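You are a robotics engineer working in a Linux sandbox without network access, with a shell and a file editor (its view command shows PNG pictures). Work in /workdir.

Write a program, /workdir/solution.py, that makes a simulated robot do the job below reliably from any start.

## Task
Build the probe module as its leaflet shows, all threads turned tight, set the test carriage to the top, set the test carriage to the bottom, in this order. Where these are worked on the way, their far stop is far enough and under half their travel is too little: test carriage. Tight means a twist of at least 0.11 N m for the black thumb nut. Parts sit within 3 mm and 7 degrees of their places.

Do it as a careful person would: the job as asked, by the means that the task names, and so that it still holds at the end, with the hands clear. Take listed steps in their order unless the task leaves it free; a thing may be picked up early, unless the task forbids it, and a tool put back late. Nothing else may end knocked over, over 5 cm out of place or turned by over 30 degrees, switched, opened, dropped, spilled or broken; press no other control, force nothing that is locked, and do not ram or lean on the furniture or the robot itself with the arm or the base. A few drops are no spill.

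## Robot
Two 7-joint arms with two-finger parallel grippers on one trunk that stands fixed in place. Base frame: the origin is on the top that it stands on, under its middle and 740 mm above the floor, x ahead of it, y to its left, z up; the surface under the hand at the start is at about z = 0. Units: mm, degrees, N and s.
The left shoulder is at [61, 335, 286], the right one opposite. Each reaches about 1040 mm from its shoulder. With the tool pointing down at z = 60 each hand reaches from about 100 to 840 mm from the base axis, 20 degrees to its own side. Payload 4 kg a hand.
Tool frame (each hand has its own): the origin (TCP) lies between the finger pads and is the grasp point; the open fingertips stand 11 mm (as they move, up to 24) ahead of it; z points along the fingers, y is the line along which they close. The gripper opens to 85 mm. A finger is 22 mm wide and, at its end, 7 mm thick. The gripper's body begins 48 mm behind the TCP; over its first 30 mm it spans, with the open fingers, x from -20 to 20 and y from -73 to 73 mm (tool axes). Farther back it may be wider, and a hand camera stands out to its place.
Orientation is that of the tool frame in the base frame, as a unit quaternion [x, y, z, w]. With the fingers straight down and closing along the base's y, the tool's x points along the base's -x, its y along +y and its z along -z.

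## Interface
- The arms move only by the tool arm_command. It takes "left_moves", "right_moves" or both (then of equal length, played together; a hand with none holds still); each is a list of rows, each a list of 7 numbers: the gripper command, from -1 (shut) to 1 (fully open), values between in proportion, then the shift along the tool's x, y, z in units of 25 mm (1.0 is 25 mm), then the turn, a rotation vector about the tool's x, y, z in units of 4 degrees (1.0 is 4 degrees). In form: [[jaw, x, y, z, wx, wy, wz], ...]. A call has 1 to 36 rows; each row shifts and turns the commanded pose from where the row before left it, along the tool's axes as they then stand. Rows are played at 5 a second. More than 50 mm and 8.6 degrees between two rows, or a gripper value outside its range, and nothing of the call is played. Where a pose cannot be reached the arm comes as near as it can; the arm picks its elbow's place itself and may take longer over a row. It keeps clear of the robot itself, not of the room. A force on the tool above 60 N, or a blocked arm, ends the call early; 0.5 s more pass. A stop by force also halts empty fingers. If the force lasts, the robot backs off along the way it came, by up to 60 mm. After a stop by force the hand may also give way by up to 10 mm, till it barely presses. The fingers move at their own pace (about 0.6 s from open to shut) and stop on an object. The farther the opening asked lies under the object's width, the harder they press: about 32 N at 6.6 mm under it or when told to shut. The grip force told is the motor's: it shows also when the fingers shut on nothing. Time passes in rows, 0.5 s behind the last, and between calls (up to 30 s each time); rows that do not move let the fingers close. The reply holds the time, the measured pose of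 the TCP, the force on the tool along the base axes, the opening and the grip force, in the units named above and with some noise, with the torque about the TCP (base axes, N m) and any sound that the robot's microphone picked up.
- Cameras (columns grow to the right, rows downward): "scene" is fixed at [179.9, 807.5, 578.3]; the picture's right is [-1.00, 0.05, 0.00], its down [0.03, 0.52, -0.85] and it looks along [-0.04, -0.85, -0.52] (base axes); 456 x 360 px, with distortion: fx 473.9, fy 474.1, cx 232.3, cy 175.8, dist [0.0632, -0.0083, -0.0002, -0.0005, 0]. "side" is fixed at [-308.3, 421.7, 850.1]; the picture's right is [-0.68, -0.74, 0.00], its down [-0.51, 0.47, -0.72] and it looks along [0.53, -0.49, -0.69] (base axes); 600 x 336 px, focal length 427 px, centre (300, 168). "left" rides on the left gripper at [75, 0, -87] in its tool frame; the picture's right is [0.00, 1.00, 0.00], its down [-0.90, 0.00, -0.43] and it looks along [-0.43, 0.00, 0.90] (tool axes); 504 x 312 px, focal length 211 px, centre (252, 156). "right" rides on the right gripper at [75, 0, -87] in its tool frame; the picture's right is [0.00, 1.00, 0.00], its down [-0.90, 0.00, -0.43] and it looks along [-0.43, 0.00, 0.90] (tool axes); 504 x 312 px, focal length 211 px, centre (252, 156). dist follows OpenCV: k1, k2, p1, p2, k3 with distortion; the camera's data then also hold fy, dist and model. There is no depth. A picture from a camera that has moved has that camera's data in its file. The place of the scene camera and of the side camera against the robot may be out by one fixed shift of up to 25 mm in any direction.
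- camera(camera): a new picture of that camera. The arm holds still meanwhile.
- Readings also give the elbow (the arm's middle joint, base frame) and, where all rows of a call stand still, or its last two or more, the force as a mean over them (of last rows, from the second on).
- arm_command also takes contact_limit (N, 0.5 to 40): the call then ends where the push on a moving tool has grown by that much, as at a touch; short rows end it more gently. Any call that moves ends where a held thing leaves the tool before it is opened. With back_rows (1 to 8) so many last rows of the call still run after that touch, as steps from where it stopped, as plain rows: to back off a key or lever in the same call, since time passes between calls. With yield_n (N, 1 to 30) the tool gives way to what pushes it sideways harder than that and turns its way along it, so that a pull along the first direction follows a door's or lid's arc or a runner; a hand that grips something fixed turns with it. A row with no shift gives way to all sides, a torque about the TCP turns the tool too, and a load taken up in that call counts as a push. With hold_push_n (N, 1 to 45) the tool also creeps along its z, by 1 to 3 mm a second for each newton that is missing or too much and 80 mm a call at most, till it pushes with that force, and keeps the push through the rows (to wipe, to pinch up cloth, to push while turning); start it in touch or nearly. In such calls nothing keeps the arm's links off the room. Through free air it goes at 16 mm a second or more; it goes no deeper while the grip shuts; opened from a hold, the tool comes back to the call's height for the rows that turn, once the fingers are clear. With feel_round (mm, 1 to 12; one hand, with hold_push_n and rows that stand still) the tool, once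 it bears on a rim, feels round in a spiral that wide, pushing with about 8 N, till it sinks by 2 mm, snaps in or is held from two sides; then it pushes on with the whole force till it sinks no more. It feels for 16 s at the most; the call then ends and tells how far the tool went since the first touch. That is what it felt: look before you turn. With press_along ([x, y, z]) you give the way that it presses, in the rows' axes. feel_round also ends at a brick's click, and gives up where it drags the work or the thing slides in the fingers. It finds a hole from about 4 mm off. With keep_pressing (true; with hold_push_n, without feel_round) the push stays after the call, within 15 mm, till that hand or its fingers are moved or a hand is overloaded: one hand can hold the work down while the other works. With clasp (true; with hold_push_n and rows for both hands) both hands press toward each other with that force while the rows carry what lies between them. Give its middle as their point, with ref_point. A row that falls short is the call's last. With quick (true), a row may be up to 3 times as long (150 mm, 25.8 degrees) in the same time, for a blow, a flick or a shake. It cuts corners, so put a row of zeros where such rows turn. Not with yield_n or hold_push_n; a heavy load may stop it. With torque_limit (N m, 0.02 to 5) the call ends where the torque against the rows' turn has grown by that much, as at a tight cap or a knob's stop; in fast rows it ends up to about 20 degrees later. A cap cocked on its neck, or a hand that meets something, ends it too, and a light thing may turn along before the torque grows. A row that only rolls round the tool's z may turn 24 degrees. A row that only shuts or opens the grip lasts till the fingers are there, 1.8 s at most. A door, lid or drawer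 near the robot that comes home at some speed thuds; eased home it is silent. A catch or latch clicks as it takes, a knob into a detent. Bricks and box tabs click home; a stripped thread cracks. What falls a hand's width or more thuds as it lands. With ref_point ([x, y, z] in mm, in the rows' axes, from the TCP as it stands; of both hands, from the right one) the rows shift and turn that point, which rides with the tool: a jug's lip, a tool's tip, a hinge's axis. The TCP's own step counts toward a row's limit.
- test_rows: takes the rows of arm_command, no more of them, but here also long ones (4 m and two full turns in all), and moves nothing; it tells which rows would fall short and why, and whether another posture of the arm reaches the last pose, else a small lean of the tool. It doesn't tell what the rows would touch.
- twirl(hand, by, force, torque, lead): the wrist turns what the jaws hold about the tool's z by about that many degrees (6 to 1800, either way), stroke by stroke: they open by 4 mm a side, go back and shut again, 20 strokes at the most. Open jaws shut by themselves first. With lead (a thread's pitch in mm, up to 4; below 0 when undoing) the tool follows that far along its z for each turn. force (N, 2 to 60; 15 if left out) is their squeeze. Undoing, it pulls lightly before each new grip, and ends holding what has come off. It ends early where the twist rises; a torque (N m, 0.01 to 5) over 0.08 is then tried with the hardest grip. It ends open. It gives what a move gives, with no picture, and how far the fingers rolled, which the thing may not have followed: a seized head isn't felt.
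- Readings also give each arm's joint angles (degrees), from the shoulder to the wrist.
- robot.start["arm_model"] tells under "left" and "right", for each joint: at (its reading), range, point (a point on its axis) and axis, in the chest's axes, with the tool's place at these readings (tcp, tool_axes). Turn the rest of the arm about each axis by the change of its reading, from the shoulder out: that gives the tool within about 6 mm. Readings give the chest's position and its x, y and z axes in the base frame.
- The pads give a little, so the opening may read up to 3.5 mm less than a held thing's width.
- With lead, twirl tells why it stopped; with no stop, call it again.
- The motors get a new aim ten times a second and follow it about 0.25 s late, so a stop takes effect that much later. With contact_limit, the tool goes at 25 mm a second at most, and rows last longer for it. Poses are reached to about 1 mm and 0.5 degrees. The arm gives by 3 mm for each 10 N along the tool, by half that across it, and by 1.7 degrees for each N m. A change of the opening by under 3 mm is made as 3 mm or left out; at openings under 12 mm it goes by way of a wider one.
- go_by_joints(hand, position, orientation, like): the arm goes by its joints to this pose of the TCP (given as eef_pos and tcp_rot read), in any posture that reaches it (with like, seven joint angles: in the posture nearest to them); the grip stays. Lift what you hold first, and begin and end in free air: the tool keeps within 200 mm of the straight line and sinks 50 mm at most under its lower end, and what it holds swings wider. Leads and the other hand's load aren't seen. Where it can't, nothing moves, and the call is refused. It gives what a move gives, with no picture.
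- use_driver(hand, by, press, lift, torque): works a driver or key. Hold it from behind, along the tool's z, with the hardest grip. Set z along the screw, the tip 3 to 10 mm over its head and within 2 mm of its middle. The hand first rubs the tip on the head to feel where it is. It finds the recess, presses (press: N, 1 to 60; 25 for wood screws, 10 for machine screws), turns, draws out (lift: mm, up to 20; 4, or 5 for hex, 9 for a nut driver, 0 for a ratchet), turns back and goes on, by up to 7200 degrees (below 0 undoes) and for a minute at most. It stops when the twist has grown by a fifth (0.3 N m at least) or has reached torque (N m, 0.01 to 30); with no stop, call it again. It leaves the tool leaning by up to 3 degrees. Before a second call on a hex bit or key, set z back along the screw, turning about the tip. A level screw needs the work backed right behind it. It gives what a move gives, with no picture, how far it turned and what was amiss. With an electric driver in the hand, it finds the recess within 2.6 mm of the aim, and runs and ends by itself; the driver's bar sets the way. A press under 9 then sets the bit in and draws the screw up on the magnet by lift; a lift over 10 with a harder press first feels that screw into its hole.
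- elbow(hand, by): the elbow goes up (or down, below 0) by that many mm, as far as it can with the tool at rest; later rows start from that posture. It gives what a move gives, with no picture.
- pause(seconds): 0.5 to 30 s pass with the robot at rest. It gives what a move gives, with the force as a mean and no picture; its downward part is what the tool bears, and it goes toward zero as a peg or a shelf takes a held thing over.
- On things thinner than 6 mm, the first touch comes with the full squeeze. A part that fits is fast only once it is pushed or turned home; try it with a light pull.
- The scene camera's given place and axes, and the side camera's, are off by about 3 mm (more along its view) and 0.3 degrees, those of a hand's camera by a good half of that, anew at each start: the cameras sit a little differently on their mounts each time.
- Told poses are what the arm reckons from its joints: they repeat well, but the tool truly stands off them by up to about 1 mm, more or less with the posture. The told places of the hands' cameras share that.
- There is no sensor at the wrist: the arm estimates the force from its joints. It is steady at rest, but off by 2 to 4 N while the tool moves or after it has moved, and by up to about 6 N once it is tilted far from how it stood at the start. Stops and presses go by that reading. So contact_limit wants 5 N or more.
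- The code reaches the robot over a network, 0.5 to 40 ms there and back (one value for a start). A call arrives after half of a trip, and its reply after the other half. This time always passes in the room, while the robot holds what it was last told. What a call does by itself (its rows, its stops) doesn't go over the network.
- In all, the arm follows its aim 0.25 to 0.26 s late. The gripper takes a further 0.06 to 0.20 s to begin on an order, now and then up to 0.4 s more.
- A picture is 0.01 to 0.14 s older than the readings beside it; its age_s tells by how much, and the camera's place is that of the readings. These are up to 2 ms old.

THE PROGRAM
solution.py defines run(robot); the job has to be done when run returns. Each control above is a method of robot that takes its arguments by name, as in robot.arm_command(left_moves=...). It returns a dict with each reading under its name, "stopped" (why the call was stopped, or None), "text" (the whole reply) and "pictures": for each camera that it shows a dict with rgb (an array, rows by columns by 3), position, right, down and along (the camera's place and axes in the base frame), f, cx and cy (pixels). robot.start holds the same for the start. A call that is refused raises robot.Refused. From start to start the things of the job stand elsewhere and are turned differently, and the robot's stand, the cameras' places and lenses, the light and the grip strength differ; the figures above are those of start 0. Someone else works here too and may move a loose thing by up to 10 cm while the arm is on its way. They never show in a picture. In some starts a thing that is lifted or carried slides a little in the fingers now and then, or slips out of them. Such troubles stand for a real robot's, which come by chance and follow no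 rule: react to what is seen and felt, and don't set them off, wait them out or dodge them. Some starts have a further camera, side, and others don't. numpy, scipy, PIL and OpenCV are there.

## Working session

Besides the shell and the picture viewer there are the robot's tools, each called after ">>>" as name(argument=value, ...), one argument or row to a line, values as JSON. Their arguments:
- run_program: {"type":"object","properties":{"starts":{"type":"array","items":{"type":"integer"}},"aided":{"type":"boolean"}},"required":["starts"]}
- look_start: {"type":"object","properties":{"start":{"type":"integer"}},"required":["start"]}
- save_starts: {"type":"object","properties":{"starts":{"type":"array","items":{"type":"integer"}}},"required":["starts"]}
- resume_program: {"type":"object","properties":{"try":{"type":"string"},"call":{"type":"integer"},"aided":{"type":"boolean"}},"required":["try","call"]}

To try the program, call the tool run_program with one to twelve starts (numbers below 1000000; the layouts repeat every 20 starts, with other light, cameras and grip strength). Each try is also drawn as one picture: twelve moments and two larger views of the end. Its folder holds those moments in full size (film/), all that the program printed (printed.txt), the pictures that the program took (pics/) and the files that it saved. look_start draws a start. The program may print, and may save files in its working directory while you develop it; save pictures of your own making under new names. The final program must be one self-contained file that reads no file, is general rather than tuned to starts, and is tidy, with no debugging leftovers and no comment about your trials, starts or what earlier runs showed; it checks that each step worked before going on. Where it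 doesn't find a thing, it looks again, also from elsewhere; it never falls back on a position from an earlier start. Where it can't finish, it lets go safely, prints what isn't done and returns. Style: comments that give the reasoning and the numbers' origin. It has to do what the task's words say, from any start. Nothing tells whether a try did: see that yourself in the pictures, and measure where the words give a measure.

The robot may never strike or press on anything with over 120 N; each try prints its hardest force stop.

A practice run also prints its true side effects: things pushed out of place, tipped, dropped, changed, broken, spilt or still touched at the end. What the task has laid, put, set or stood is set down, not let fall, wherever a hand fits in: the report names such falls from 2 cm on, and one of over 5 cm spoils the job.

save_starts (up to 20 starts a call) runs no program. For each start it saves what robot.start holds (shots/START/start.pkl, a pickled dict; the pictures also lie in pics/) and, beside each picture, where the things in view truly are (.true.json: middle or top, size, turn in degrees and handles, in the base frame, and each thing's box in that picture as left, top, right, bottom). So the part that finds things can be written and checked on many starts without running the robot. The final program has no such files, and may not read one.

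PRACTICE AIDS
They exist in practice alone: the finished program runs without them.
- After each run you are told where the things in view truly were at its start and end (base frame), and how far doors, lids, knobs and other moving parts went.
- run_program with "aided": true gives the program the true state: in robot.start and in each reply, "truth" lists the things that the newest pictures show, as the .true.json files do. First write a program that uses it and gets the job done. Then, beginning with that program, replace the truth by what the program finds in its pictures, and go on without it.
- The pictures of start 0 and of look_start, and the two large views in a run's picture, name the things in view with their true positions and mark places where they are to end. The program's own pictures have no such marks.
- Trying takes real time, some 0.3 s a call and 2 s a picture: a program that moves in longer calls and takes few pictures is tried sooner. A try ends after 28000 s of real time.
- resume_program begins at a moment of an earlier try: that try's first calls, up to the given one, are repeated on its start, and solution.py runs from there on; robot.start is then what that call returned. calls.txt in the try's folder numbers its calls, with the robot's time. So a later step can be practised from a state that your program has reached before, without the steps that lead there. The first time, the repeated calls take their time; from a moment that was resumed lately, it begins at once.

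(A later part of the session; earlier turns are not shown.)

```bash
cd /workdir && cat dev/job.py
```

```text
# ----------------------------------------------------------------------------- ways to take hold

def grasps(part, tipped, lows, pitches, asides):
    """Tool poses that pinch a part so that it can be put down resting `tipped`, each with a cost.

    The fingertips are then at one of the heights `lows`; `asides` shift them across the part.
    """
    kind, body = part.kind, part.shape.solids[0]
    frame = part.pose @ resting(kind, tipped).inverse    # rides with the part, and is level once it rests so
    centre = resting(kind, tipped) @ body.centre
    axis = part.pose @ (body.centre + np.arange(0.25 - body.half[2], body.half[2], 0.5)[:, None] * UP)
    t = fingertip(width(kind))
    corners = np.array([[11, 0, t], [-11, 0, t]])
    floor = (part.pose @ part.shape.skin)[:, 2].min()
    for yaw in np.arange(0, 360.0, min(kind.period, 180) or 15):
        for pitch in pitches:
            R = pointing(yaw, float(pitch))
            lean = angle(frame.R @ R[:, 2], -UP)
            if lean > 66 or abs((frame.R @ R)[2, 1]) > 0.15:
                continue
            for low in lows:
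                for aside in asides:
                    p = centre - (t - 10) * R[:, 2] + aside * turn(UP, yaw) @ X
                    p[2] = low - (corners @ R.T)[:, 2].min()
                    tool = frame @ Pose(p, R)
                    tool = tool.shifted(max(0, floor + 1.8 - (tool @ corners)[:, 2].min()) * UP)
                    x, _, z = (tool.inverse @ axis).T
                    held = 0.5 * ((np.abs(x) < 9.5) & (z < t - 1)).sum()    # mm of its length that lie between the pads
                    if held > 4:
                        yield tool, lean / 5 + abs(aside) / 2 + max(0, 7 - held) + abs(low - lows[0]) / 4


def back(pose, by):
    return pose @ Pose([0, 0, -by])


# ----------------------------------------------------------------------------- the job

HOVER = STUD_TOP + 14    # the height of a part's underside while it is lined up over the plate
AWKWARD = 30.0    # a grasp that costs more than this is very flat or very tight
RAISED = 65.0    # the carriage is lifted by this much to get at what lies under it: less than half its travel


class Job:
    def __init__(self, robot):
        if DBG.job: self.__dict__ = DBG.job; return  #dbg
        robot = Spy(robot)  #dbg
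        self.link = Link(robot)
        DBG.link = self.link  #dbg
        self.arms = [Arm(self.link, name) for name in ("left", "right")]
        self.bench = Bench([Thing(MAST, Pose())] + [Thing(ARM_FOOT, Pose(arm.chain.shoulder)) for arm in self.arms])
        self.random = np.random.default_rng(0)
        self.holder_shift = np.zeros(3)    # how far the holder has been slid from its place

    # ---- getting about

    def other(self, arm):
        return self.arms[arm is self.arms[0]]

    def back_off(self, arm, things):
        """Gets a hand clear: up or back along its fingers, and once it is above the studs, to wherever there is room."""
        stations, lift = [arm.pose], self.bench.raised if self.bench.stand else 0
        while len(stations) < 8 and hand_gaps(arm.hand, stations[-1:], things, arm.load, LOOSE_TOP)[0] < SPARE:
            here, ways = stations[-1], [UP]
            if hand_gaps(arm.hand, [here], [], arm.load, STUD_TOP + lift)[0] > 5:
                ways += [unit(way) for way in lattice([-1, 0, 1], [-1, 0, 1], [0, 1]) if way[:2].any()]
            if not arm.part or here.p[2] < PLATE + lift:
                ways.append(-here.z)
            ways = [here.way_to(here.shifted(25 * way), 5, 8) for way in ways]
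            stations.append(max(ways, key=lambda way: np.minimum(clearance(arm.hand, way, things), SPARE).sum())[-1])
        note('  back off',[p.p.round() for p in stations])  #dbg
        arm.slide(*stations, pace=(15, 8))

    def travel(self, arm, posture, things):
        """Takes an arm to a posture. Its way by the joints is not exactly known, so that has to begin in the clear."""
        if hand_gaps(arm.hand, [arm.pose], things, arm.load, LOOSE_TOP)[0] < ROOM:
            self.back_off(arm, things)
        travel(arm, posture, things + self.other(arm).as_things())

    def park(self, arm, things):
        if np.abs(arm.joints - PARKED)[:6].max() > 2:
            self.travel(arm, PARKED, things)
        arm.busy = False

    def begin(self, plan, things=None):
        """Takes an arm to the first pose of a plan, with the other one out of its way."""
        arm, things = plan.arm, things or self.bench.things()
        self.park(self.other(arm), things)
        arm.busy = True
        if not arm.part and arm.asked > plan.opening + 20:
            arm.set_opening(plan.opening)
        self.travel(arm, plan.posture, things)
        if not arm.part:
            arm.asked = plan.opening
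        arm.slide(plan.route[0])

    @staticmethod
    def is_at(plan):
        return plan.arm.busy and np.abs(plan.posture - plan.arm.joints).max() < 12

    # ---- looking

    def survey(self):
        """Looks the whole bench over from above the height of anything on it."""
        # Nothing is known yet, so the hands stay high and the elbows within 110 mm outside the shoulders.
        unknown = [box(100, 900, -600, 700, 0, 290), box(-400, 900, -600, self.arms[1].chain.shoulder[1] - 110, 0, 1200)]
        things = self.bench.fixed + [Thing(Shape([solid], 400), Pose()) for solid in unknown]
        views = [arm.look() for arm in self.arms]
        for arm in self.arms:
            if arm.pose.p[2] < 345:
                arm.slide(arm.pose.shifted((345 - arm.pose.p[2]) * UP))
        for shift in (0, 80):
            for arm in self.arms:
                for x, y, yaw in ((220, 250, -90), (420, 250, -90), (420, 20, -90), (220, 20, -90), (300, 130, 0)):
                    pose = Pose([x + shift, arm.side * (y + shift), 335], pointing(arm.side * yaw))
                    if plan := cheapest([Option(0, [pose], 85)], [arm], things):
                        self.begin(plan, things)
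                        views.append(arm.look())
            if self.bench.find_stand(views):
                return self.bench.update(views, REACHED)
        raise Trouble("the test stand was not found")

    def inspect(self, spot, sought=None):
        """Looks at a spot on the bench from somewhere that shows the ground about it; from elsewhere each time."""
        things = self.bench.things()
        ground = lattice([-20, 0, 20], [-20, 0, 20], [8]) + [*spot[:2], 0]
        ground = ground[np.min([thing.distance(ground) for thing in self.bench.steady], 0) > 3]
        options = []
        for yaw, pitch, distance in lattice(np.arange(0, 360, 30), [0, 20, 40], [240, 280]) if len(ground) else ():
            # The spot is to show 12 degrees above the picture's middle, clear of the fingers.
            R = pointing(yaw, pitch)
            camera = ground.mean(0) - distance * pointing(yaw, pitch + 13)[:, 2]
            hidden = 1 - in_sight(camera, ground, self.bench.steady).mean()
            tool = Pose(camera - R @ self.arms[0].nominal.p, R)
            options.append(Option(25 * hidden + pitch / 20 + self.random.uniform(0, 2), [tool], 60))
        if plan := cheapest(options, self.arms, things):
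            note('INSPECT',np.round(spot),plan.arm.name,round(plan.route[0].yaw),round(180-plan.route[0].tilt),round(plan.cost,1))  #dbg
            self.begin(plan)
            self.bench.update([plan.arm.look()], square(spot, 170), sought)

    def locate(self, kind):
        """A likely sighting of a kind. Hints are followed up first; then the bench is searched, from the hand outward."""
        bench = self.bench
        for again in (False, True):
            hand = max(self.arms, key=lambda arm: arm.busy).pose.p * [1, 1, 0]
            spots = sorted(lattice(np.arange(110, 600, 200), np.arange(-330, 400, 170), [0]), key=lambda spot: np.linalg.norm(spot - hand))
            spots = [*bench.stand @ np.array([[-35.0, 0, 0], [45, 0, 0]]), *spots]
            followed = []
            while spots:
                hints = sorted((part for part in bench.sightings if part.kind is kind), key=lambda part: -part.score)
                if bench.best(kind) and bench.best(kind).score > LIKELY:
                    return bench.best(kind)
                hints = [part.middle for part in hints if sum(np.linalg.norm(part.middle - spot) < 25 for spot in followed) < 2]
                if hints and len(followed) < 12:
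                    followed.append(hints[0])
                    self.inspect(hints[0], kind)
                else:
                    self.inspect(spots.pop(0), kind)
            if not again and bench.raised < 10:
                self.move_carriage(RAISED)
        raise Lost(f"the {kind.name} was not found")

    # ---- taking a part

    def vantage(self, above, x):
        """A pose for a first look at the plate, far enough from the one above the seat at x to give depth."""
        return above.shifted(((35 if x < 10 else -30) - x) * self.bench.stand.R[:, 0])

    def place_options(self, kind, grip, x):
        """Ways to bring a part that is held like this home: a pose to look from, one above the seat, and the seat."""
        for yaw in np.arange(0, 360.0, kind.period or 15):
            home = self.bench.carriage.pose @ Pose([x, 0, kind.seat], turn(UP, yaw)) @ grip.inverse
            above = home.shifted((HOVER - kind.seat) * UP)
            cost = abs(wrap(home.yaw - self.bench.stand.yaw, 180)) / 30
            yield Option(cost, [self.vantage(above, x), above, home], round(width(kind)) + 7)

    def plan_place(self, arm, kind, grip, x, things):
        return cheapest(self.place_options(kind, grip, x), [arm], things)

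    def plan_aside(self, arm, kind, grip, tipped, things):
        """A way to stand a part that is held like this on a free spot between the robot and the stand's sides."""
        if kind is BOARD:
            homes = [holder.pose @ grip.inverse for holder in things if holder.shape is HOLDER.shape]
            return cheapest([Option(0, [down.shifted(90 * UP), down], 46) for down in homes], [arm], things)
        spots = self.bench.stand @ lattice(np.arange(-160, 41, 40), np.arange(-200, 181, 40), [0])
        spots = spots[spots[:, 0] > 140]
        room = np.min([thing.distance(spots + z * UP) for thing in things for z in (10, 45)], 0) - kind.shape.radius
        merit = np.linalg.norm(spots - arm.pose.p * [1, 1, 0], axis=1) / 100 + np.maximum(70 - room, 0) / 8
        options = []
        for i in [i for i in np.argsort(merit)[:8] if room[i] > 25]:
            for yaw in np.arange(0, 360.0, 30):
                down = Pose(spots[i], turn(UP, yaw)) @ resting(kind, tipped) @ grip.inverse
                options.append(Option(merit[i], [down.shifted(90 * UP), down], min(round(width(kind)) + 14, 85)))
        return cheapest(options, [arm], things)

    def plan_pick(self, part, x):
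        """How to take a part, and how it is to rest if it must be put down for a better grip first (else None)."""
        kind, things = part.kind, self.bench.things(part)
        rise = (17 if kind is BOARD and part.pose.tilt < 20 else 2) * UP    # the board has to come out of its slot

        def attempt(tipped, ways, onward):
            options = [Option(cost + extra, [back(tool, 120), back(tool, 50), tool], min(round(width(kind)) + room, 85))
                       for tool, cost in ways for room, extra in ((14, 0), (7, 3))]
            known = {}

            def further(arm, plan):
                grip = plan.route[-1].inverse @ part.pose
                skin = part.pose @ part.shape.skin
                shown = max(in_sight(tool @ arm.mount.p, skin, things).mean() for tool in plan.route[:2])
                way_out = along([tool.shifted(rise) @ grip for tool in plan.route[::-1]])
                room = clearance(part.shape, way_out, things)
                if shown < 0.6 or room.min() < min(room[0], 2) - 1:
                    return np.inf
                # Grips that differ by a turn of the part that leaves it the same are put down in the same way.
                rested = resting(kind, tipped) @ grip.inverse
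                heading = wrap(rested.yaw, kind.period or 1) if not tipped else rested.yaw
                key = (arm, round(heading / 20), *np.round(grip.p), *np.round(grip.z, 1))
                if key not in known:
                    known[key] = onward(arm, grip)
                return 6 * (1 - shown) + known[key].cost / 2 if known[key] else np.inf

            return cheapest(options, self.arms, things, further)

        if self.bench.raised < 10:
            pitches = range(-45, 46, 15) if kind.period > 90 else range(-30, 31, 15)
            ways = grasps(part, 0, (kind.low, kind.low + 2.5, kind.low + 8), pitches, (0, -4, 4))
            if plan := attempt(0, ways, lambda arm, grip: self.plan_place(arm, kind, grip, x, things)):
                return plan, None
        if kind is BOARD and not part.lying:
            return None, None
        tipped = 90 if part.pose.tilt > 160 else 0
        lows = sorted({max(1.8, kind.low + by) for by in (8, 0, -8, -16)}, key=lambda low: abs(low - kind.low))
        ways = grasps(part, tipped, lows, (0, 15, 30, 35, 45, -15, -30, -45, -55, -60, -65), (0, -6, 6))
        return attempt(tipped, ways, lambda arm, grip: self.plan_aside(arm, kind, grip, tipped, things)), tipped

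    def fetch(self, kind, x):
        """Ends with a part of this kind in a hand, held so that it can be brought home; gives that arm."""
        bench, seen, stuck = self.bench, [], 0
        for _ in range(16):
            part = self.locate(kind)
            plan, tipped = self.plan_pick(part, x)
            note('PLAN',kind.name,part.middle.round(1),round(part.pose.tilt),round(part.pose.yaw),round(part.score,2),*((plan.arm.name,'yaw',round(plan.route[-1].yaw),'lean',round(180-plan.route[-1].tilt),'open',plan.opening,'cost',round(plan.cost,1),'tipped',tipped,plan.posture.round()) if plan else ['none']),true(kind.name,part.middle))  #dbg
            if not plan or plan.cost > AWKWARD and stuck < 2:
                # It may only have been seen badly, so it is looked at again before room is made.
                stuck += 1
                if stuck % 2 == 0:
                    self.make_room(part)
                self.inspect(part.middle, kind)
                seen = []
            elif not (seen and self.is_at(plan)):
                self.begin(plan)
                seen = [plan.arm.look()]
                bench.update(seen, square(part.middle, 120), kind)
            else:
                taken, seen = self.pick(part, plan, seen), []
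                if taken and tipped is None:
                    return plan.arm
                if taken:
                    self.set_aside(plan.arm, tipped)
                    if bench.raised > 10:
                        self.move_carriage(0)
        raise Trouble(f"the {kind.name} could not be taken")

    def make_room(self, part):
        """Gets the carriage out of the way of a part, or the board's holder out of the way of the carriage."""
< truncated lines 268-444 >
...nalg.norm((arm.pose.p - home.p)[:2]) < (2.5 if kind is BOARD else 6)

    def place(self, arm, x):
        """Brings the load to its seat and gives it; if it will not go in, it is set aside."""
        bench, kind = self.bench, arm.part.kind
        for _ in range(3):
            plan = self.plan_place(arm, kind, arm.grip, x, bench.things())
            if not plan:
                break
            note('PLACE',kind.name,'yaw',round(plan.route[2].yaw),'cost',round(plan.cost,1),plan.posture.round())  #dbg
            self.begin(plan)
            views = [self.see_load(arm)]
            arm.slide(plan.route[1])
            views.append(self.see_load(arm))
            before = bench.carriage.pose
            self.sight_stand(views)
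            _, above, home = [bench.carriage.pose @ before.inverse @ pose for pose in plan.route]
            arm.slide(above)
            if not self.insert(arm, home):
                arm.ease()
                arm.slide(Pose([*arm.pose.p[:2], above.p[2]], above.R), pace=(10, 8))
                continue
            part = self.let_go(arm, plan.opening)
            part.pose = bench.carriage.pose @ Pose([x, 0, kind.seat], (bench.carriage.pose.inverse @ home @ arm.grip).R)
            bench.seated.append(part)
            arm.slide(Pose([*arm.pose.p[:2], above.p[2]], arm.aim.R), pace=(15, 8))
            return part
        self.set_aside(arm)
        raise Trouble(f"the {kind.name} would not go into its place")

    def press_home(self, part, excess):
        """Pushes a part the last of its way with the shut fingertips."""
        top = part.pose @ (part.shape.skin[:, 2].max() * UP)
        options = []
        for yaw in np.arange(0, 360.0, 15):
            touch = Pose(top + (fingertip(0) + 1) * UP, pointing(yaw))
            options.append(Option(0, [touch.shifted(max(HOVER - top[2], excess + 15) * UP), touch], 0))
        plan = cheapest(options, self.arms, self.bench.things(part))
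        if not plan:
            raise Trouble(f"the fingers cannot get at the {part.kind.name}")
        arm, (above, touch) = plan.arm, plan.route
        self.begin(plan)
        arm.set_opening(0)
        arm.slide(touch.shifted((excess + 8) * UP), pace=(20, 8))
        arm.feel_to((touch.shifted(-3 * UP), 1.5))
        note('  touch',(arm.pose.p-touch.p).round(1),arm.force)  #dbg
        arm.press(max(part.kind.push, 20), rows=8)
        note('  pressed',(arm.pose.p-touch.p).round(1),arm.force)  #dbg
        arm.ease()
        arm.slide(above, pace=(15, 8))

    def excess(self, part):
        """Looks at a part on the plate from the side: by how many mm does it stand too high? None if it is not there."""
        bench, options = self.bench, []
        spot, mount = part.middle, self.arms[0].nominal
        for bearing, yaw, pitch in lattice([-120, -105, -90, -75, -60, 60, 75, 90, 105, 120], np.arange(0, 360, 30), [0, 25]):
            # From 45 degrees above, a millimetre of height makes most of a pixel.
            eye, R = spot + 150 * (bench.stand.R @ turn(UP, bearing) @ X + UP), pointing(yaw, pitch)
            right, down, depth = (spot - eye) @ R @ mount.R
            if abs(right) < 0.9 * depth and -0.5 * depth < down < 0.15 * depth:
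                best = 115 if part.kind is BOARD else 90    # from right beside it, the board would be seen edge-on
                options.append(Option(abs(abs(bearing) - best) / 10 + self.random.uniform(0, 1), [Pose(eye - R @ mount.p, R)], 36))
        plan = cheapest(options, self.arms, bench.things())
        if not plan:
            raise Trouble(f"there is no view of the {part.kind.name}")
        self.begin(plan)
        view = plan.arm.look()
        others = bench.things(part)
        # One view leaves the distance open, but that is the same for the part as for the plate.
        carriage = refine(bench.carriage, [view], bench.things(bench.carriage), [1.1, 1.1, 0.3, 0.01, 0.01, 0.1], search=1.6)
        seen = Thing(part.shape, carriage @ bench.carriage.pose.inverse @ part.pose)
        shifts = lattice([-0.7, 0, 0.7], [0], np.arange(-2.5, 24, 0.5))
        # Upright edges tell nothing of the height, so each edge counts by how far it moves when the part is raised.
        edges = view.outline(seen, others)
        weights = np.abs((unit(view.project(edges.points + UP) - edges.pixels) * edges.normals).sum(1))
        scores = view.agreement(edges, shifts) @ weights / max(weights.sum(), 15) if len(weights) else np.zeros(len(shifts))
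        keep('check',dict(call=DBG.calls,kind=part.kind.name,pose=(seen.pose.p,seen.pose.R),camera=(view.camera.p,view.camera.R)))  #dbg
        # Rings along a part, such as the spring's coils, repeat; the seat is given the benefit of the doubt.
        best = (scores * np.where(shifts[:, 2] < 2, 1, 0.85)).argmax()
        seen.pose = seen.pose.shifted(shifts[best])
        score = scores[best] * (0.3 + 0.7 * paint_share(seen, [Cues(view, bench.steady)], others))
        note('CHECK',part.kind.name,shifts[best],round(scores[best],2),round(score,2),'else',shifts[(scores*(shifts[:,2]>2.9)).argmax()],(scores*(shifts[:,2]>2.9)).max().round(2),(carriage.p-bench.carriage.pose.p).round(1),plan.arm.name,round(plan.route[0].yaw),part.middle.round(1),true(part.kind.name,part.middle))  #dbg
        return shifts[best, 2] if score > HINT else None

    def check(self, part):
        """Makes sure that a part that has been put in sits in its place; one that stands proud is pressed down first."""
        excess = self.excess(part)
        if excess is None or excess > 2:
            excess = self.excess(part)
        if excess is not None and excess > 2 and part.kind is not NUT:
            self.press_home(part, excess)
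            excess = self.excess(part)
        if excess is not None and excess <= 2:
            return
        # A nut that stands proud is turned again; any other part is loose again.
        if excess is None or part.kind is not NUT:
            self.bench.seated.remove(part)
        if excess is not None:
            part.pose, part.score = part.pose.shifted(excess * UP), SURE
            self.bench.sightings += [part] * (part.kind is not NUT)
        raise Trouble(f"the {part.kind.name} does not sit in its place")

    def tighten(self, nut, x):
        """Screws a nut down onto the cover, stroke by stroke."""
        bench, options = self.bench, []
        rise = (NUT.low + fingertip(width(NUT))) * UP
        to_go = nut.pose.p[2] - bench.raised - NUT_TIGHT
        for yaw, stroke_ in lattice(np.arange(0, 360, 15), [180, 120]):
            grip = Pose(nut.pose.p + rise, pointing(yaw))
            route = [self.vantage(grip.shifted(19 * UP), x), grip.shifted(19 * UP), grip]
            route += [grip.shifted(-to_go * UP).turned(a) for a in np.linspace(0, stroke_, 5)[1:]]
            options.append(Option(1500 / stroke_, route, 27))
        plan = cheapest(options, self.arms, bench.things(nut))
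        if not plan:
            raise Trouble("there is no room to turn the thumb nut")
        arm, (_, above, grip, *_, end) = plan.arm, plan.route
        stroke_ = round(wrap(grip.yaw - end.yaw - 150) + 150)
        note('TIGHTEN',arm.name,round(grip.yaw),stroke_,round(plan.cost,1),plan.posture.round())  #dbg
        self.begin(plan)
        views = [arm.look()]
        arm.slide(above)
        self.sight_stand(views + [arm.look()])
        grip = Pose(nut.pose.p + rise, grip.R)
        if arm.feel_to((grip, 5)) and arm.pose.p[2] > grip.p[2] + 2.5:
            raise Trouble("the fingers met something on their way to the thumb nut")

        def roll(by):
            # The first row stands still, and so lasts till the fingers have shut or opened.
            return [arm.aim.turned(a) for a in np.linspace(0, by, int(abs(by) / 23.5) + 2)]

        for turned in range(0, 9 * 360, stroke_):
            arm.asked = 0
            stopped = arm.play(roll(stroke_), torque_limit=0.3)
            held = arm.reading("moment"); w = arm.opening; ff = arm.force
            if turned > 1900: arm.set_opening(27)  #dbg
            note('  stroke',turned+stroke_,(arm.pose.p-grip.p).round(1),round(arm.pose.yaw),w,ff,held,arm.reading('moment'))  #dbg
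            if w < width(NUT) - 5:
                raise Trouble("the thumb nut is not between the fingers")
            arm.asked = plan.opening
            sunk = min(turned / 360 * THREAD_PITCH, to_go)
            arm.play(roll(-(wrap(grip.yaw - arm.aim.yaw - 150) + 150)) + [grip.shifted(-sunk * UP)], rest=0)
            if turned > 2400:
                break
        else:
            raise Trouble("the thumb nut does not come tight")
        nut.pose = nut.pose.shifted(-to_go * UP)
        arm.slide(above, pace=(15, 8))

    def build_in(self, kind, x):
        """One step of the leaflet. After trouble it goes on from where it got to."""
        bench = self.bench
        there = [part for part in bench.seated if part.kind is kind and abs((bench.stand.inverse @ part.pose.p)[0] - x) < 10]
        part = there[0] if there else self.place(self.fetch(kind, x), x)
        if kind is NUT:
            self.tighten(part, x)
        elif kind.push > 15:
            self.press_home(part, 2)
        self.check(part)
        # Within 50 mm of its place the holder counts as being there.
        for _ in range(3):
            if np.linalg.norm(self.holder_shift) > 35:
                self.slide_holder([-self.holder_shift])

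    # ---- the carriage

    def move_carriage(self, *heights):
        """Takes the carriage by its handle to each of these heights in turn; it is eased against the stops at the ends."""
        bench = self.bench
        riding = [bench.carriage] + bench.seated
        still = bench.things(*riding)
        bare = Thing(Shape(CARRIAGE.solids[:-1], 2.5), bench.carriage.pose)
        options = []
        for yaw, lean, outward in lattice([90, -90], [10, 20, 30, 45], [0, 7, 14, 20]):
            # The fingers close across the handle, and lean away from the module.
            R = bench.stand.R @ pointing(yaw, lean * np.sign(yaw))
            tool = Pose(bench.carriage.pose @ (HANDLE - outward * Y) - (fingertip(15) - 9) * R[:, 2], R)
            ends = [tool.shifted((height - bench.raised) * UP) for height in (max(heights), heights[-1])]
            route = [back(tool, 110), back(tool, 50), tool, *ends, back(ends[-1], 110)]
            for opening in (32, 24):
                gap = clearance(gripper(opening), along(route[:3]), [bare] + bench.seated).min()
                if gap > 2:
                    options.append(Option(lean / 15 + outward / 4 + max(0, 10 - gap) + (opening < 30), route, opening))
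        plan = cheapest(options, self.arms, still)
        if not plan:
            raise Blocked("there is no way to the carriage's handle")
        arm, before = plan.arm, bench.carriage.pose
        note('CARRIAGE',heights,arm.name,round(plan.route[2].yaw),round(180-plan.route[2].tilt),(before.inverse@plan.route[2]).p.round(1),plan.opening,round(plan.cost,1),plan.posture.round())  #dbg
        self.begin(plan)
        views = [arm.look()]
        arm.slide(plan.route[1])
        self.sight_stand(views + [arm.look()])
        tool = bench.carriage.pose @ before.inverse @ plan.route[2]
        arm.slide(back(tool, 30))
        if arm.feel_to((tool, 5)) and np.linalg.norm(arm.pose.p - tool.p) > 3:
            raise Trouble("the fingers met something on their way to the handle")
        arm.set_opening(0)
        note('  shut',arm.opening,(arm.pose.p-tool.p).round(1),arm.force)  #dbg
        reached = []
        if 11 < arm.opening < 18:
            below = arm.pose.p[2] - bench.raised
            for height in heights:
                way = np.sign(height - bench.raised)
                goal = Pose([*tool.p[:2], below + height], tool.R)
                legs = [(goal.shifted(-8 * way * UP), 5), (goal.shifted(12 * way * UP), 2)] if height in (0, TRAVEL) else [(goal, 5)]
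                touched = arm.feel_to(*legs, limit=15)
                self.link.call("pause", seconds=1.0)
                bench.move_carriage(bench.carriage.pose.shifted((arm.pose.p[2] - below - bench.raised) * UP))
                note('  moved',round(bench.raised,1),touched,arm.force,arm.opening)  #dbg
                arm.look(); note('  truth',true('carriage'))  #dbg
                reached.append(abs(bench.raised - height) < 3)
            arm.play([arm.pose])
        arm.set_opening(plan.opening)
        arm.slide(back(arm.aim, 50), pace=(15, 8))
        views = [arm.look()]
        arm.slide(back(arm.aim, 60))
        self.sight_stand(views + [arm.look()])
        note('  truth',true('carriage'))  #dbg
        if not (reached and all(reached) and abs(bench.raised - heights[-1]) < 3):
            raise Trouble("the carriage did not go where it should")

    # ---- the whole

    def recover(self):
        """After trouble: gets the hands clear and empty."""
        for arm in self.arms:
            if arm.part and arm.opening < width(arm.part.kind) - 5:
                arm.part = None
            if arm.busy:
                if not arm.part and arm.asked == 0:
                    arm.set_opening(min(arm.opening + 10, 85))
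                self.back_off(arm, self.bench.things() if self.bench.stand else [])
            if arm.part:
                self.set_aside(arm)

    def persist(self, step):
        """Tries a step till it goes without trouble, up to five times."""
        why = None
        for _ in range(5):
            try:
                if why:
                    self.recover()
                return step()
            except Lost:
                raise
            except Trouble as trouble:
                why = str(trouble)
                if isinstance(trouble, Dropped):
                    for arm in self.arms:
                        arm.part = None
            note('TROUBLE',why); DBG.troubles+=1  #dbg
            if DBG.troubles>MAX_TROUBLES: raise Lost('practice: '+why)  #dbg
        raise Trouble(why)

    def finish(self):
        self.recover()
        for arm in self.arms:
            if self.bench.stand:
                self.park(arm, self.bench.things())


def run(robot):
    resumed = restore(robot)  #dbg
    job = Job(robot)
    steps = [("finding the things", job.survey)]
    steps += [(f"the {kind.name}", lambda kind=kind, x=x: job.build_in(kind, x)) for kind, x in STEPS]
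    steps += [("the carriage's run to the top and the bottom", lambda: job.move_carriage(TRAVEL, 0))]
    if resumed: steps = steps[-resumed[1]:]  #dbg
    try:
        while steps:
            save(job,len(steps))  #dbg
            job.persist(steps[0][1])
            steps.pop(0)
    except Trouble as trouble:
        print(f"Stopped, because {trouble}. Not done: {', '.join(name for name, _ in steps)}.")
    try:
        job.persist(job.finish)
    except Trouble as trouble:
        print(f"The hands are not clear, because {trouble}.")
    note('END',len(steps))  #dbg
```

```bash
cd /workdir && sed -n 262,450p dev/job.py
```

```text
                    if bench.raised > 10:
                        self.move_carriage(0)
        raise Trouble(f"the {kind.name} could not be taken")

    def make_room(self, part):
        """Gets the carriage out of the way of a part, or the board's holder out of the way of the carriage."""
        bench = self.bench
        with suppress(Blocked):
            if bench.raised > 10:
                self.move_carriage(0)
            elif part.kind is BOARD and not part.lying:
                self.clear_holder(part)
            elif bench.carriage.distance(part.middle) < 90:
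                self.move_carriage(RAISED)

    def take_hold(self, part, plan, views):
        """Shuts the fingers on a part after a second look from nearer; tells whether it is between them."""
        arm, bench, kind = plan.arm, self.bench, part.kind
        far, near, tool = plan.route[:3]
        others, grip = bench.things(part), tool.inverse @ part.pose
        arm.asked = plan.opening
        arm.slide(far, near)
        views = views + [arm.look()]
        there = bench.confirm(part, views)
        tool = part.pose @ grip.inverse
        if not there or hand_gaps(arm.hand, [tool], others)[0] < -0.5:
            bench.update(views[-1:], square(part.middle, 120), kind)
            arm.slide(far)
            return False
        arm.slide(back(tool, 45))
        if arm.feel_to((tool, 5)) and np.linalg.norm(arm.pose.p - tool.p) > 2.5:
            raise Trouble(f"the fingers met something on their way to the {kind.name}")
        # Shutting centres the part between the fingers.
        grip.p[[0, 2]] = (arm.pose.inverse @ part.pose).p[[0, 2]]
        arm.set_opening(0)
        note('  shut',arm.opening,arm.reading('gripper_force'),(arm.pose.p-tool.p).round(1),arm.force)  #dbg
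        bench.sightings = [other for other in bench.sightings if not other.overlaps(part)]
        if not -4 < arm.opening - width(kind) < 2.5:
            arm.set_opening(min(max(plan.opening, arm.opening + 8), 85))
            arm.slide(near, far, pace=(15, 8))
            return False
        arm.grip = grip
        return True

    def pick(self, part, plan, views):
        """Takes a part and lifts it clear; tells whether it is in the hand."""
        if not self.take_hold(part, plan, views):
            return False
        arm, kind, grip, others = plan.arm, part.kind, plan.arm.grip, self.bench.things(part)
        arm.part, tool = part, arm.aim
        far, near = back(tool, 120), back(tool, 50)
        # The part still stands on the bench, so its height is known, and one view tells where it is across the pads.
        view = arm.look()
        self.see_load(arm,View({'rgb':view.rgb,'f':view.f,'cx':view.centre[0]+.5,'cy':view.centre[1]+.5},view.camera,view.own),view.tool)  #dbg
        seen = refine(Thing(part.shape, view.tool @ grip), [view], others, [2, 0.2, 0.01, 0.01, 0.01, 0.01], view.tool.R, 2.4)
        arm.grip = view.tool.inverse @ seen
        note('  grip',(arm.grip.p-grip.p).round(1))  #dbg
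        rise = (17 if kind is BOARD else 2) * UP
        arm.slide(tool.shifted(rise), near.shifted(rise), pace=(8, 8))
        arm.slide(far.shifted(rise))
        self.see_load(arm)  #dbg
        return True

    def slide_holder(self, shifts):
        """Slides the holder along the bench by the best of these shifts."""
        bench, holder = self.bench, self.locate(HOLDER)
        load = [part for part in bench.loose if part.kind is BOARD and holder.distance(part.middle) < 12]
        things = bench.things(holder, *load)
        options = []
        for shift in shifts:
            room = clearance(holder.shape, along([holder.pose, holder.pose.shifted(shift)]), things)
            if room.min() > min(room[0], 4) - 0.5:
                for tool, cost in grasps(holder, 0, [HOLDER.low], range(-45, 46, 15), [0]):
                    route = [back(tool, 120), back(tool, 50), tool, tool.shifted(shift), back(tool.shifted(shift), 60)]
                    options.append(Option(cost + np.linalg.norm(shift) / 5, route, 50))
        plan = cheapest(options, self.arms, things)
        if not plan:
            raise Blocked("the holder cannot be moved")
        arm, shift = plan.arm, plan.route[3].p - plan.route[2].p
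        note('HOLDER',holder.pose.p.round(),shift,arm.name,round(plan.cost,1))  #dbg
        self.begin(plan)
        if self.take_hold(holder, plan, [arm.look()]):
            before = arm.pose.p
            arm.feel_to((arm.aim.shifted(shift + 0.5 * UP), 4), limit=10)
            shift = (arm.pose.p - before) * [1, 1, 0]
            for part in (holder, *load):
                part.pose = part.pose.shifted(shift)
            bench.sightings.append(holder)
            self.holder_shift = self.holder_shift + shift
            arm.ease()
            arm.set_opening(plan.opening)
            arm.slide(back(arm.aim, 60), pace=(15, 8))

    def clear_holder(self, board):
        """Slides the holder to where a hand has room to take the board straight from above."""
        things = [thing for thing in self.bench.things(board) if thing.shape is not HOLDER.shape]
        tools = [tool for tool, _ in grasps(board, 0, [BOARD.low], [0], [0])]
        shifts = lattice(np.arange(-120, 121, 10), np.arange(-120, 121, 10), [0])
        room = np.max([clearance(gripper(50), [tool.shifted(shift + z * UP) for shift in shifts for z in (0, 40, 80)], things)
                       .reshape(-1, 3).min(1) for tool in tools], 0)
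        self.slide_holder(sorted(shifts[(room > 10) & shifts.any(1)], key=np.linalg.norm)[:40])

    def see_load(self, arm, v=None, t=None):
        """A view past the load, after checking that it is still there."""
        view = v or arm.look()
        if v: view.tool = t  #dbg
        load = Thing(arm.part.shape, view.tool @ arm.grip)
        out = []  #dbg
        for sp in ([3,.3,.01,.01,.01,.01],[3,.3,3,.01,4,.01]):  #dbg
            p = refine(load,[view],[],sp,view.tool.R); d = view.tool.inverse @ p  #dbg
            out += [(d.p-arm.grip.p).round(1),Rotation.from_matrix(d.R@arm.grip.R.T).as_rotvec(degrees=True)[1].round(1),match(Thing(load.shape,p),[view])[0].round(2)]  #dbg
        note('  in hand',match(load,[view])[0].round(2),*out,'w',arm.opening,'true',[((np.array(t[0])-load.middle)@view.tool.R,t[1]) for t in true(arm.part.kind.name,load.middle)])  #dbg
        keep('hand',dict(call=DBG.calls,kind=arm.part.kind.name,grip=(arm.grip.p,arm.grip.R),tool=(view.tool.p,view.tool.R),camera=(view.camera.p,view.camera.R),opening=arm.opening,true=true(arm.part.kind.name,load.middle)))  #dbg
        if arm.opening < width(arm.part.kind) - 5:
            raise Dropped(f"the {arm.part.kind.name} is no longer in the hand")
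        view.own.append(load)
        return view

    # ---- putting a part down

    def let_go(self, arm, opening):
        part, arm.part = arm.part, None
        part.pose = arm.pose @ arm.grip
        arm.ease()
        arm.set_opening(opening)
        return part

    def set_aside(self, arm, tipped=0):
        """Stands the load on a free spot of the bench."""
        kind = arm.part.kind
        for looked in range(4):
            plan = self.plan_aside(arm, kind, arm.grip, tipped, self.bench.things())
            if not plan:
                break
            above, down = plan.route
            note('ASIDE',down.p.round(),round(down.yaw),round(180-down.tilt),plan.posture.round())  #dbg
            if looked and self.is_at(plan):
                arm.slide(above, down.shifted(15 * UP), pace=(20, 8))
                arm.feel_to((down.shifted(3 * UP), 4), (down.shifted(-6 * UP), 1), limit=5)
                note('  down',(arm.pose.p-down.p).round(1),arm.force)  #dbg
                part = self.let_go(arm, plan.opening)
                part.pose, part.score = down @ arm.grip, SURE + 0.1
                self.bench.sightings.append(part)
                return arm.slide(down.shifted(30 * UP), above, pace=(15, 8))
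            self.begin(plan)
            self.bench.update([self.see_load(arm)], square((down @ arm.grip).p, 120))
        raise Trouble(f"there is no free spot for the {kind.name}")

    def sight_stand(self, views):
        """Fits the carriage to views from this posture; they share the arm's small errors, which so drop out."""
        bench = self.bench
        before = bench.carriage.pose  #dbg
        bench.move_carriage(refine(bench.carriage, views, bench.things(bench.carriage), [1.1, 1.1, 0.7, 0.01, 0.01, 0.2], search=1.6))
        note('  stand',(bench.carriage.pose.p-before.p).round(1),bench.carriage.pose.p.round(1),round(bench.carriage.pose.yaw,2),match(bench.carriage,views,bench.things(bench.carriage))[0].round(2))  #dbg

    def insert(self, arm, home):
        """Lowers the load toward its seat, feeling for the way in where it catches; tells whether it got there."""
        kind = arm.part.kind
        mouth = kind.mouth - kind.seat

        def excess():
            return arm.pose.p[2] - home.p[2]

        def up(by):
            return Pose([*arm.aim.p[:2], home.p[2] + by], home.R)

        arm.feel_to((up(mouth + 3), 5), (up(mouth - 3), 1.5), (up(2), 4), (up(-2), 1.2))
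        note('  insert',(arm.pose.p-home.p).round(1),arm.force)  #dbg
        slack = 5 if kind is WHEEL else 2.2
        if excess() > slack:
            # A chamfer often takes it in by itself.
            arm.press(7, rows=10)
            note('  nudge',(arm.pose.p-home.p).round(1),arm.force)  #dbg
        for _ in range(2):
            if excess() > slack:
                arm.press(9, rows=3, feel_round=2 if kind is BOARD else 4)
                note('  feel',(arm.pose.p-home.p).round(1),arm.force)  #dbg
                arm.ease()
        # The pads hold a little over 20 N by friction.
        arm.press(min(kind.push, 15))
        note('  press',(arm.pose.p-home.p).round(1),arm.force)  #dbg
        # The board also goes all the way down beside its slot, 4.9 mm off.
        return excess() < slack and np.linalg.norm((arm.pose.p - home.p)[:2]) < (2.5 if kind is BOARD else 6)

    def place(self, arm, x):
        """Brings the load to its seat and gives it; if it will not go in, it is set aside."""
        bench, kind = self.bench, arm.part.kind
        for _ in range(3):
            plan = self.plan_place(arm, kind, arm.grip, x, bench.things())
```

```bash
cd /workdir && cat dev/head.py dev/dbg.py dev/build.py dev/ed.py dev/arm.py
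```

```text
"""Builds the probe module on its test stand, then runs the test carriage to the top and to the bottom."""

from collections import namedtuple
from contextlib import suppress
from functools import cached_property, lru_cache
from itertools import compress

import cv2
import numpy as np
from scipy.sparse.csgraph import dijkstra
from scipy.spatial.distance import cdist
from scipy.spatial.transform import Rotation

import time as _time
np.set_printoptions(precision=2,suppress=True,linewidth=200)
class DBG: link=None; truth=[]; t0=_time.process_time(); calls=0
def note(*a):
    with open('log.txt','a') as f: print(f"[{DBG.link.readings['time'] if DBG.link else 0:6.1f} {_time.process_time()-DBG.t0:4.0f} #{DBG.calls}]",*a,file=f)
def true(word,near=None):
    T=[t for t in DBG.truth if word.split()[-1] in t['name'] and t.get('centre') is not None]
    if near is not None: T=sorted(T,key=lambda t:np.linalg.norm(np.subtract(t['centre'],near)))[:1]
    return [(t['centre'],t.get('tilt'),t.get('yaw'),t.get('now')) for t in T]
def brief(r): return ' | '.join(l for l in r['text'].splitlines() if not l.startswith(('left_','right_','chest','time','left joint','right joint')))[:260]
class Spy:
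    def __init__(s,robot): s.robot=robot; s.start=robot.start; s.Refused=robot.Refused
    def __getattr__(s,name):
        def f(**k):
            try: r=getattr(s.robot,name)(**k)
            except s.Refused as e: note('  REFUSED',name,e); raise
            DBG.calls+=1
            if DBG.calls>MAX_CALLS: raise SystemExit('practice: too many calls')
            if name=='camera': T=r.get('truth',[]); DBG.truth=T['things'] if isinstance(T,dict) else T
            elif brief(r) not in('','taken'): note('   >',name,brief(r))
            return r
        return f
import pickle as _pickle
RESUME=None
MAX_TROUBLES=2; MAX_CALLS=800; DBG.troubles=0
DBG.job=None
def keep(name,d):
    with open(name+'.pkl','ab') as f: _pickle.dump(d,f)
def _named():
    G=globals(); N={k:v for k,v in G.items() if isinstance(v,(Shape,Kind,type)) and k not in('Rotation','cached_property')}
    N.update({k+'.shape':v.shape for k,v in G.items() if isinstance(v,Kind)}); N['link']=DBG.link; return N
def save(job,left):
    ids={id(v):k for k,v in _named().items()}
    class P(_pickle.Pickler):
        def persistent_id(s,o): return ids.get(id(o))
    try:
        with open(f'state_{DBG.calls}.pkl','wb') as f: P(f,0).dump((job.__dict__,left,DBG.calls))
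    except Exception as e: note('nosave',e)
    note('STEP',left)
def restore(robot):
    if not RESUME: return None
    DBG.link=Link(Spy(robot)); N=_named()
    class U(_pickle.Unpickler):
        def persistent_load(s,k): return N[k]
    DBG.job,left,DBG.calls=U(open(RESUME,'rb')).load()
    return DBG.job,left
import sys,re
args=sys.argv[1:]; final='final' in args; res=[a for a in args if a.endswith('.pkl')]; mods=[a for a in args if a!='final' and a not in res] or ['job']
src=''.join(open(f'/workdir/dev/{m}.py').read() for m in ['head']+([] if final else ['dbg'])+['geom','chain','models','see','find','arm']+mods)
if final: src=''.join(l for l in src.splitlines(True) if not l.rstrip().endswith('#dbg'))
if res: src=src.replace('RESUME=None',f'RESUME="/workdir/{res[0]}"')
open('/workdir/solution.py','w').write(src); compile(src,'s','exec'); print(len(src.splitlines()),'lines')
def sub(f,a,b,n=1):
    f='/workdir/dev/'+f+'.py'; s=open(f).read(); assert s.count(a)>=1,(f,a); assert n==0 or s.count(a)==1,('many',a); open(f,'w').write(s.replace(a,b))

# ----------------------------------------------------------------------------- the arms

GIVE = 0.3    # mm that the arm gives for each newton along the tool


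class Trouble(Exception):
    """A step did not go as planned."""


class Dropped(Trouble):
    """The hand has lost what it held."""


class Blocked(Trouble):
    """No way was found to do something, and nothing has been moved."""


class Lost(Trouble):
    """A part is nowhere to be seen, so trying again is no use."""


class Link:
    """The robot and its latest readings."""

    def __init__(self, robot):
        self.robot, self.start, self.readings = robot, robot.start, robot.start

    def call(self, control, **arguments):
        try:
            self.readings = getattr(self.robot, control)(**arguments)
        except self.robot.Refused as refusal:
            raise Trouble(f"{control} was refused: {refusal}") from None
        return self.readings["stopped"]


class Arm:
    """One arm with its hand and camera."""

    FAST = (45, 8)    # mm and degrees a row, just under the controller's limit

    def __init__(self, link, name):
        self.link, self.name = link, name
        start = link.start
        self.chain = Chain(start["arm_model"][name], np.array(start["chest position"], float))
        self.side = np.sign(self.chain.shoulder[1])
        self.asked = 85.0    # the opening last asked for
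        self.part = self.grip = None    # what the hand holds, and its pose in the tool frame
        self.busy = False    # whether it is out over the bench
        self.aim = self.pose    # the pose last commanded, which rows count from
        picture = start["pictures"][name]
        self.nominal = self.pose.inverse @ self.told(picture)
        self.mount = camera_mount([picture], self.nominal)

    def reading(self, what):
        return np.array(self.link.readings[f"{self.name}_{what}"], float)

    @property
    def pose(self):
        return Pose(self.reading("eef_pos"), Rotation.from_quat(self.reading("tcp_rot")).as_matrix())

    @property
    def joints(self):
        return self.reading("joint angles")

    @property
    def force(self):
        return self.reading("wrist_force")

    @property
    def opening(self):
        return float(self.reading("gripper_width"))

    @property
    def hand(self):
        return gripper(int(np.clip(round(self.opening), 0, 85)))

    @staticmethod
    def told(picture):
        axes = np.array([picture["right"], picture["down"], picture["along"]]).T
        return Pose(picture["position"], Rotation.from_matrix(axes).as_matrix())

    @property
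    def load(self):
        """What the hand holds, in the tool frame."""
        return self.part and Thing(self.part.shape, self.grip)

    def look(self):
        picture = self.link.robot.camera(camera=self.name)["pictures"][self.name]
        tool = self.told(picture) @ self.nominal.inverse
        view = View(picture, tool @ self.mount, [Thing(self.hand, tool)])
        view.tool = tool
        return view

    def play(self, poses, rest=1, **options):
        """One row to each pose, then rows that stand still, so that the readings after them are settled."""
        jaw, rows = self.asked / 42.5 - 1, []
        for pose in poses:
            step = self.aim.inverse @ pose
            twist = Rotation.from_matrix(step.R).as_rotvec(degrees=True)
            rows.append([jaw, *(step.p / 25).round(6).tolist(), *(twist / 4).round(6).tolist()])
            self.aim = pose
        rows += [[jaw, 0, 0, 0, 0, 0, 0]] * rest
        for first in range(0, len(rows), 36):
            stopped = self.call("arm_command", **{f"{self.name}_moves": rows[first:first + 36]}, **options)
            if stopped:
                return stopped
        return None

    def call(self, control, **arguments):
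        stopped = self.link.call(control, **arguments)
        if stopped:
            self.aim = self.pose
        if stopped and self.part and "left the tool" in stopped:
            raise Dropped(f"the {self.part.kind.name} slipped out of the fingers")
        return stopped

    def slide(self, *stations, pace=FAST):
        """Goes straight from station to station through free air."""
        for _ in range(2):
            poses = [self.aim]
            for station in stations:
                poses += poses[-1].way_to(station, *pace)
            stopped = self.play(poses[1:])
            if stopped:
                raise Trouble(f"the {self.name} arm was stopped: {stopped}")
            if np.linalg.norm(self.pose.p - self.aim.p) < 2:
                return
            # After a push, the pose that rows count from is not exactly known; in free air it is the measured one.
            note('   resync',(self.pose.p-self.aim.p).round(1))  #dbg
            self.aim, stations = self.pose, stations[-1:]
        if np.linalg.norm(self.pose.p - stations[-1].p) > 5:
            raise Trouble(f"the {self.name} arm fell short")

    def feel_to(self, *legs, limit=8):
        """Goes along legs (a pose, and mm a row to there) till it touches something; tells whether it did."""
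        poses = [self.aim]
        for station, step in legs:
            poses += poses[-1].way_to(station, step, 8)
        return bool(self.play(poses[1:], contact_limit=limit))

    def press(self, force, rows=5, **options):
        """Pushes straight down with this force."""
        if self.pose.tilt < 178:
            options["press_along"] = (-UP @ self.aim.R).tolist()
        self.play([], rest=rows, hold_push_n=force, **options)
        self.aim = self.pose.shifted(-GIVE * max(self.force[2], 0) * UP)

    def ease(self):
        """Takes all strain off, so that the hand does not spring when it opens: it is told to be where it is."""
        before = self.pose, self.force  #dbg
        self.go(self.pose, self.joints)
        self.play([])
        note('  ease',(self.pose.p-before[0].p).round(1),before[1],self.force)  #dbg

    def go(self, pose, posture):
        stopped = self.call("go_by_joints", hand=self.name, position=pose.p.tolist(),
                            orientation=Rotation.from_matrix(pose.R).as_quat().tolist(), like=posture.tolist())
        if stopped:
            raise Trouble(f"the {self.name} arm was stopped: {stopped}")
        self.aim = pose

    def swing(self, goal):
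        """Goes to a posture by the joints; a long way in pieces, since the tool may not leave the straight line by much."""
        postures = np.linspace(self.joints, goal, int(np.abs(goal - self.joints)[:6].max() / 70) + 2)[1:]
        for posture, p, R in zip(postures, *self.chain.forward(postures)[:2]):
            self.go(Pose(p, R), posture)

    def set_opening(self, opening):
        self.asked = float(opening)
        return self.play([], rest=2)

    def limbs(self, postures):
        """Balls of about LIMB mm along the upper arm, the forearm and the wrist, for each posture."""
        tcp, tool, points, _ = self.chain.forward(postures)
        corners = [points[:, 1], points[:, 3], points[:, 5], tcp - 190 * tool[:, :, 2]]
        shares = [np.linspace(0.4, 1, 6), np.linspace(0.15, 1, 7), np.linspace(0.25, 1, 4)]
        return np.concatenate([a[:, None] + t[:, None] * (b - a)[:, None] for a, b, t in zip(corners, corners[1:], shares)], 1)

    def as_things(self):
        """The arm as it stands, for the other one to keep clear of."""
        balls = self.limbs(self.joints)[0]
        limbs = Shape([rod(50, z - 45, z + 45, at=(x, y)) for x, y, z in balls], 100)
        return [Thing(limbs, Pose()), Thing(self.hand, self.pose)]


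# ----------------------------------------------------------------------------- planning moves

LIMB = np.repeat([50.0, 46.0, 40.0], [6, 7, 4])
SPARE = 15.0    # the gap that is kept on the way from place to place
ROOM = 8.0    # and at the places where such a way begins or ends
LOOSE_TOP = 52.0    # loose things are up to 61 mm high and may have been moved anywhere; with SPARE, the hand passes over them all
PARKED = np.array([0.0, -10, 0, 65, 0, 105, 140])    # high up before the shoulder, clear of the other arm's work
SWIVELS = np.arange(-75.0, 76, 15)    # of the elbow about the line from shoulder to wrist; 0 is elbow up


def limb_gaps(arm, postures, things):
    balls = arm.limbs(postures)
    gap = balls[..., 2].copy()
    for thing in things:
        if thing.shape.radius > 40:
            gap = np.minimum(gap, thing.distance(balls))
    return (gap - LIMB).min(1)


def reach(arm, routes, things, start=None):
    """For each route (a list of tool poses), the posture to begin it in, and a cost in seconds; inf where there is none.

    Rows keep the elbow near its swivel, so a route is checked with one swivel throughout.
    """
    count, stations = len(routes), len(routes[0])
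    p = np.repeat([pose.p for route in routes for pose in route], len(SWIVELS), 0)
    R = np.repeat([pose.R for route in routes for pose in route], len(SWIVELS), 0)
    q, error = arm.chain.postures(p, R, np.tile(SWIVELS, count * stations))
    slack = np.minimum(q - arm.chain.range[:, 0], arm.chain.range[:, 1] - q).min(1)
    good = (error < 2) & (slack > 4) & (q[:, 3] > 20)
    gap = np.zeros(len(q))
    if good.any():
        gap[good] = limb_gaps(arm, q[good], things)
    strain = np.where(good & (gap > 8), 0.4 * np.maximum(15 - slack, 0) + 0.15 * np.maximum(30 - gap, 0), np.inf)
    q = q.reshape(count, stations, len(SWIVELS), 7)
    cost = strain.reshape(q.shape[:3]).max(1) + np.abs(SWIVELS) / 30
    cost[(np.abs(np.diff(q, axis=1)) > 50).any((1, 3))] = np.inf
    cost += np.abs(q[:, 0] - (arm.joints if start is None else start)).max(-1) / 40
    best = cost.argmin(1)
    return q[np.arange(count), 0, best], cost[np.arange(count), best]


def hand_gaps(shape, poses, things, load=None, floor=0.0):
    """The gap between the hand (and a `load` in its frame) and the floor or the nearest thing, at each tool pose."""
    gap = np.minimum(clearance(shape, poses, things), [(pose @ shape.skin)[:, 2].min() - floor for pose in poses])
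    if load:
        gap = np.minimum(gap, hand_gaps(load.shape, [pose @ load.pose for pose in poses], things, floor=floor))
    return gap


def gaps(arm, postures, things):
    """The gap between the arm, with its hand and load, and the nearest thing, in each posture."""
    tools = [Pose(p, R) for p, R in zip(*arm.chain.forward(postures)[:2])]
    return np.minimum(hand_gaps(arm.hand, tools, things, arm.load, LOOSE_TOP), limb_gaps(arm, postures, things))


def way_is_clear(arm, a, b, things):
    """Whether the arm passes from one posture to another, all joints moving evenly, with SPARE mm to spare."""
    postures = np.linspace(a, b, int(np.abs(b - a).max() / 3) + 3)
    gap, height = gaps(arm, postures, things), arm.chain.forward(postures)[0][:, 2]
    # An end that is nearer than that to something is left or reached without coming nearer still.
    steps = 0.5 * np.arange(len(gap))
    wanted = np.minimum(SPARE, np.minimum(gap[0] + steps, gap[-1] + steps[::-1]) - 1)
    return bool((gap >= wanted).all() and height.min() > min(height[0], height[-1]) - 40)


def travel(arm, goal, things):
    """Takes the arm to a posture: directly, or else by the shortest clear way through postures scattered above the line."""
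    start = arm.joints
    if not way_is_clear(arm, start, goal, things):
        random = np.random.default_rng(0)
        seeds = start + np.clip(random.uniform(-0.5, 1.5, (60, 1)), 0, 1) * (goal - start)
        tcp, tool = arm.chain.forward(seeds)[:2]
        shifts = random.uniform([-150, -150, 40], [100, 150, 280], (60, 3)) * random.uniform(0.3, 1, (60, 1))
        spares, _ = arm.chain.settle(seeds, tcp + shifts, tool, rounds=8)
        spares = np.vstack([spares, PARKED, [*PARKED[:6], start[6]], [*PARKED[:6], goal[6]]])
        spares = np.clip(spares, arm.chain.range[:, 0] + 4, arm.chain.range[:, 1] - 4)
        nodes = np.vstack([start, goal, spares[gaps(arm, spares, things) > SPARE]])
        # A stop on the way takes as long as 25 degrees of swing.
        lengths = cdist(nodes, nodes, "chebyshev") + 0.2 * cdist(nodes, nodes) + 25
        lengths[0, 1] = lengths[1, 0] = np.inf
        clear = lru_cache(None)(lambda i, j: way_is_clear(arm, nodes[i], nodes[j], things))
        while True:
            before = dijkstra(lengths, indices=1, return_predecessors=True)[1]
            if before[0] < 0:
                raise Trouble(f"there is no clear way for the {arm.name} arm")
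            way = [0]
            while way[-1] != 1:
                way.append(before[way[-1]])
            blocked = next(((i, j) for i, j in zip(way, way[1:]) if not clear(i, j)), None)
            if not blocked:
                break
            lengths[blocked] = lengths[blocked[::-1]] = np.inf
        for i in way[1:-1]:
            arm.swing(nodes[i])
    arm.swing(goal)



# A way of doing something: its cost in seconds, the tool poses that it passes, and the opening of the fingers meanwhile.
Option = namedtuple("Option", "cost route opening")
Plan = namedtuple("Plan", "cost route opening arm posture")
TIGHT = 0.8    # the least gap that the hand may be planned to pass with


def along(route):
    return route[:1] + [pose for a, b in zip(route, route[1:]) for pose in a.way_to(b, 15, 10)]


def cheapest(options, arms, things, further=lambda arm, option: 0.0):
    """The cheapest option that one of the arms can follow with its hand clear, or None; `further` tells further costs."""
    best, worthwhile = None, np.inf
    options = sorted(options, key=lambda option: option.cost)
    for first in range(0, len(options), 48):
        batch = []
        for opening in {option.opening for option in options[first:first + 48]}:
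            alike = [option for option in options[first:first + 48] if option.opening == opening and option.cost < worthwhile]
            if alike:
                batch += compress(alike, hand_gaps(gripper(opening), [option.route[-1] for option in alike], things) > TIGHT)
        plans = []
        for arm in arms if batch else ():
            postures, costs = reach(arm, [option.route for option in batch], things)
            plans += [(option, Plan(option.cost + cost + 3 * (not arm.busy), option.route, option.opening, arm, posture))
                      for option, posture, cost in zip(batch, postures, costs) if np.isfinite(cost)]
        for option, plan in sorted(plans, key=lambda pair: pair[1].cost):
            if best and plan.cost >= best.cost or option.cost >= worthwhile:
                continue
            hand, poses = gripper(plan.opening), along(plan.route)
            gap = clearance(hand, poses, things)
            if gap.min() > TIGHT and gap[0] > ROOM and hand_gaps(hand, poses, []).min() > TIGHT:
                cost = plan.cost + np.interp(gap.min(), [0, 3, 7], [12, 3, 0]) + further(plan.arm, plan)
                if cost < (best.cost if best else np.inf):
                    # A dearer option is not likely to save more than half of what this one costs in getting there.
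                    best, worthwhile = plan._replace(cost=cost), (option.cost + cost) / 2
    return best
```

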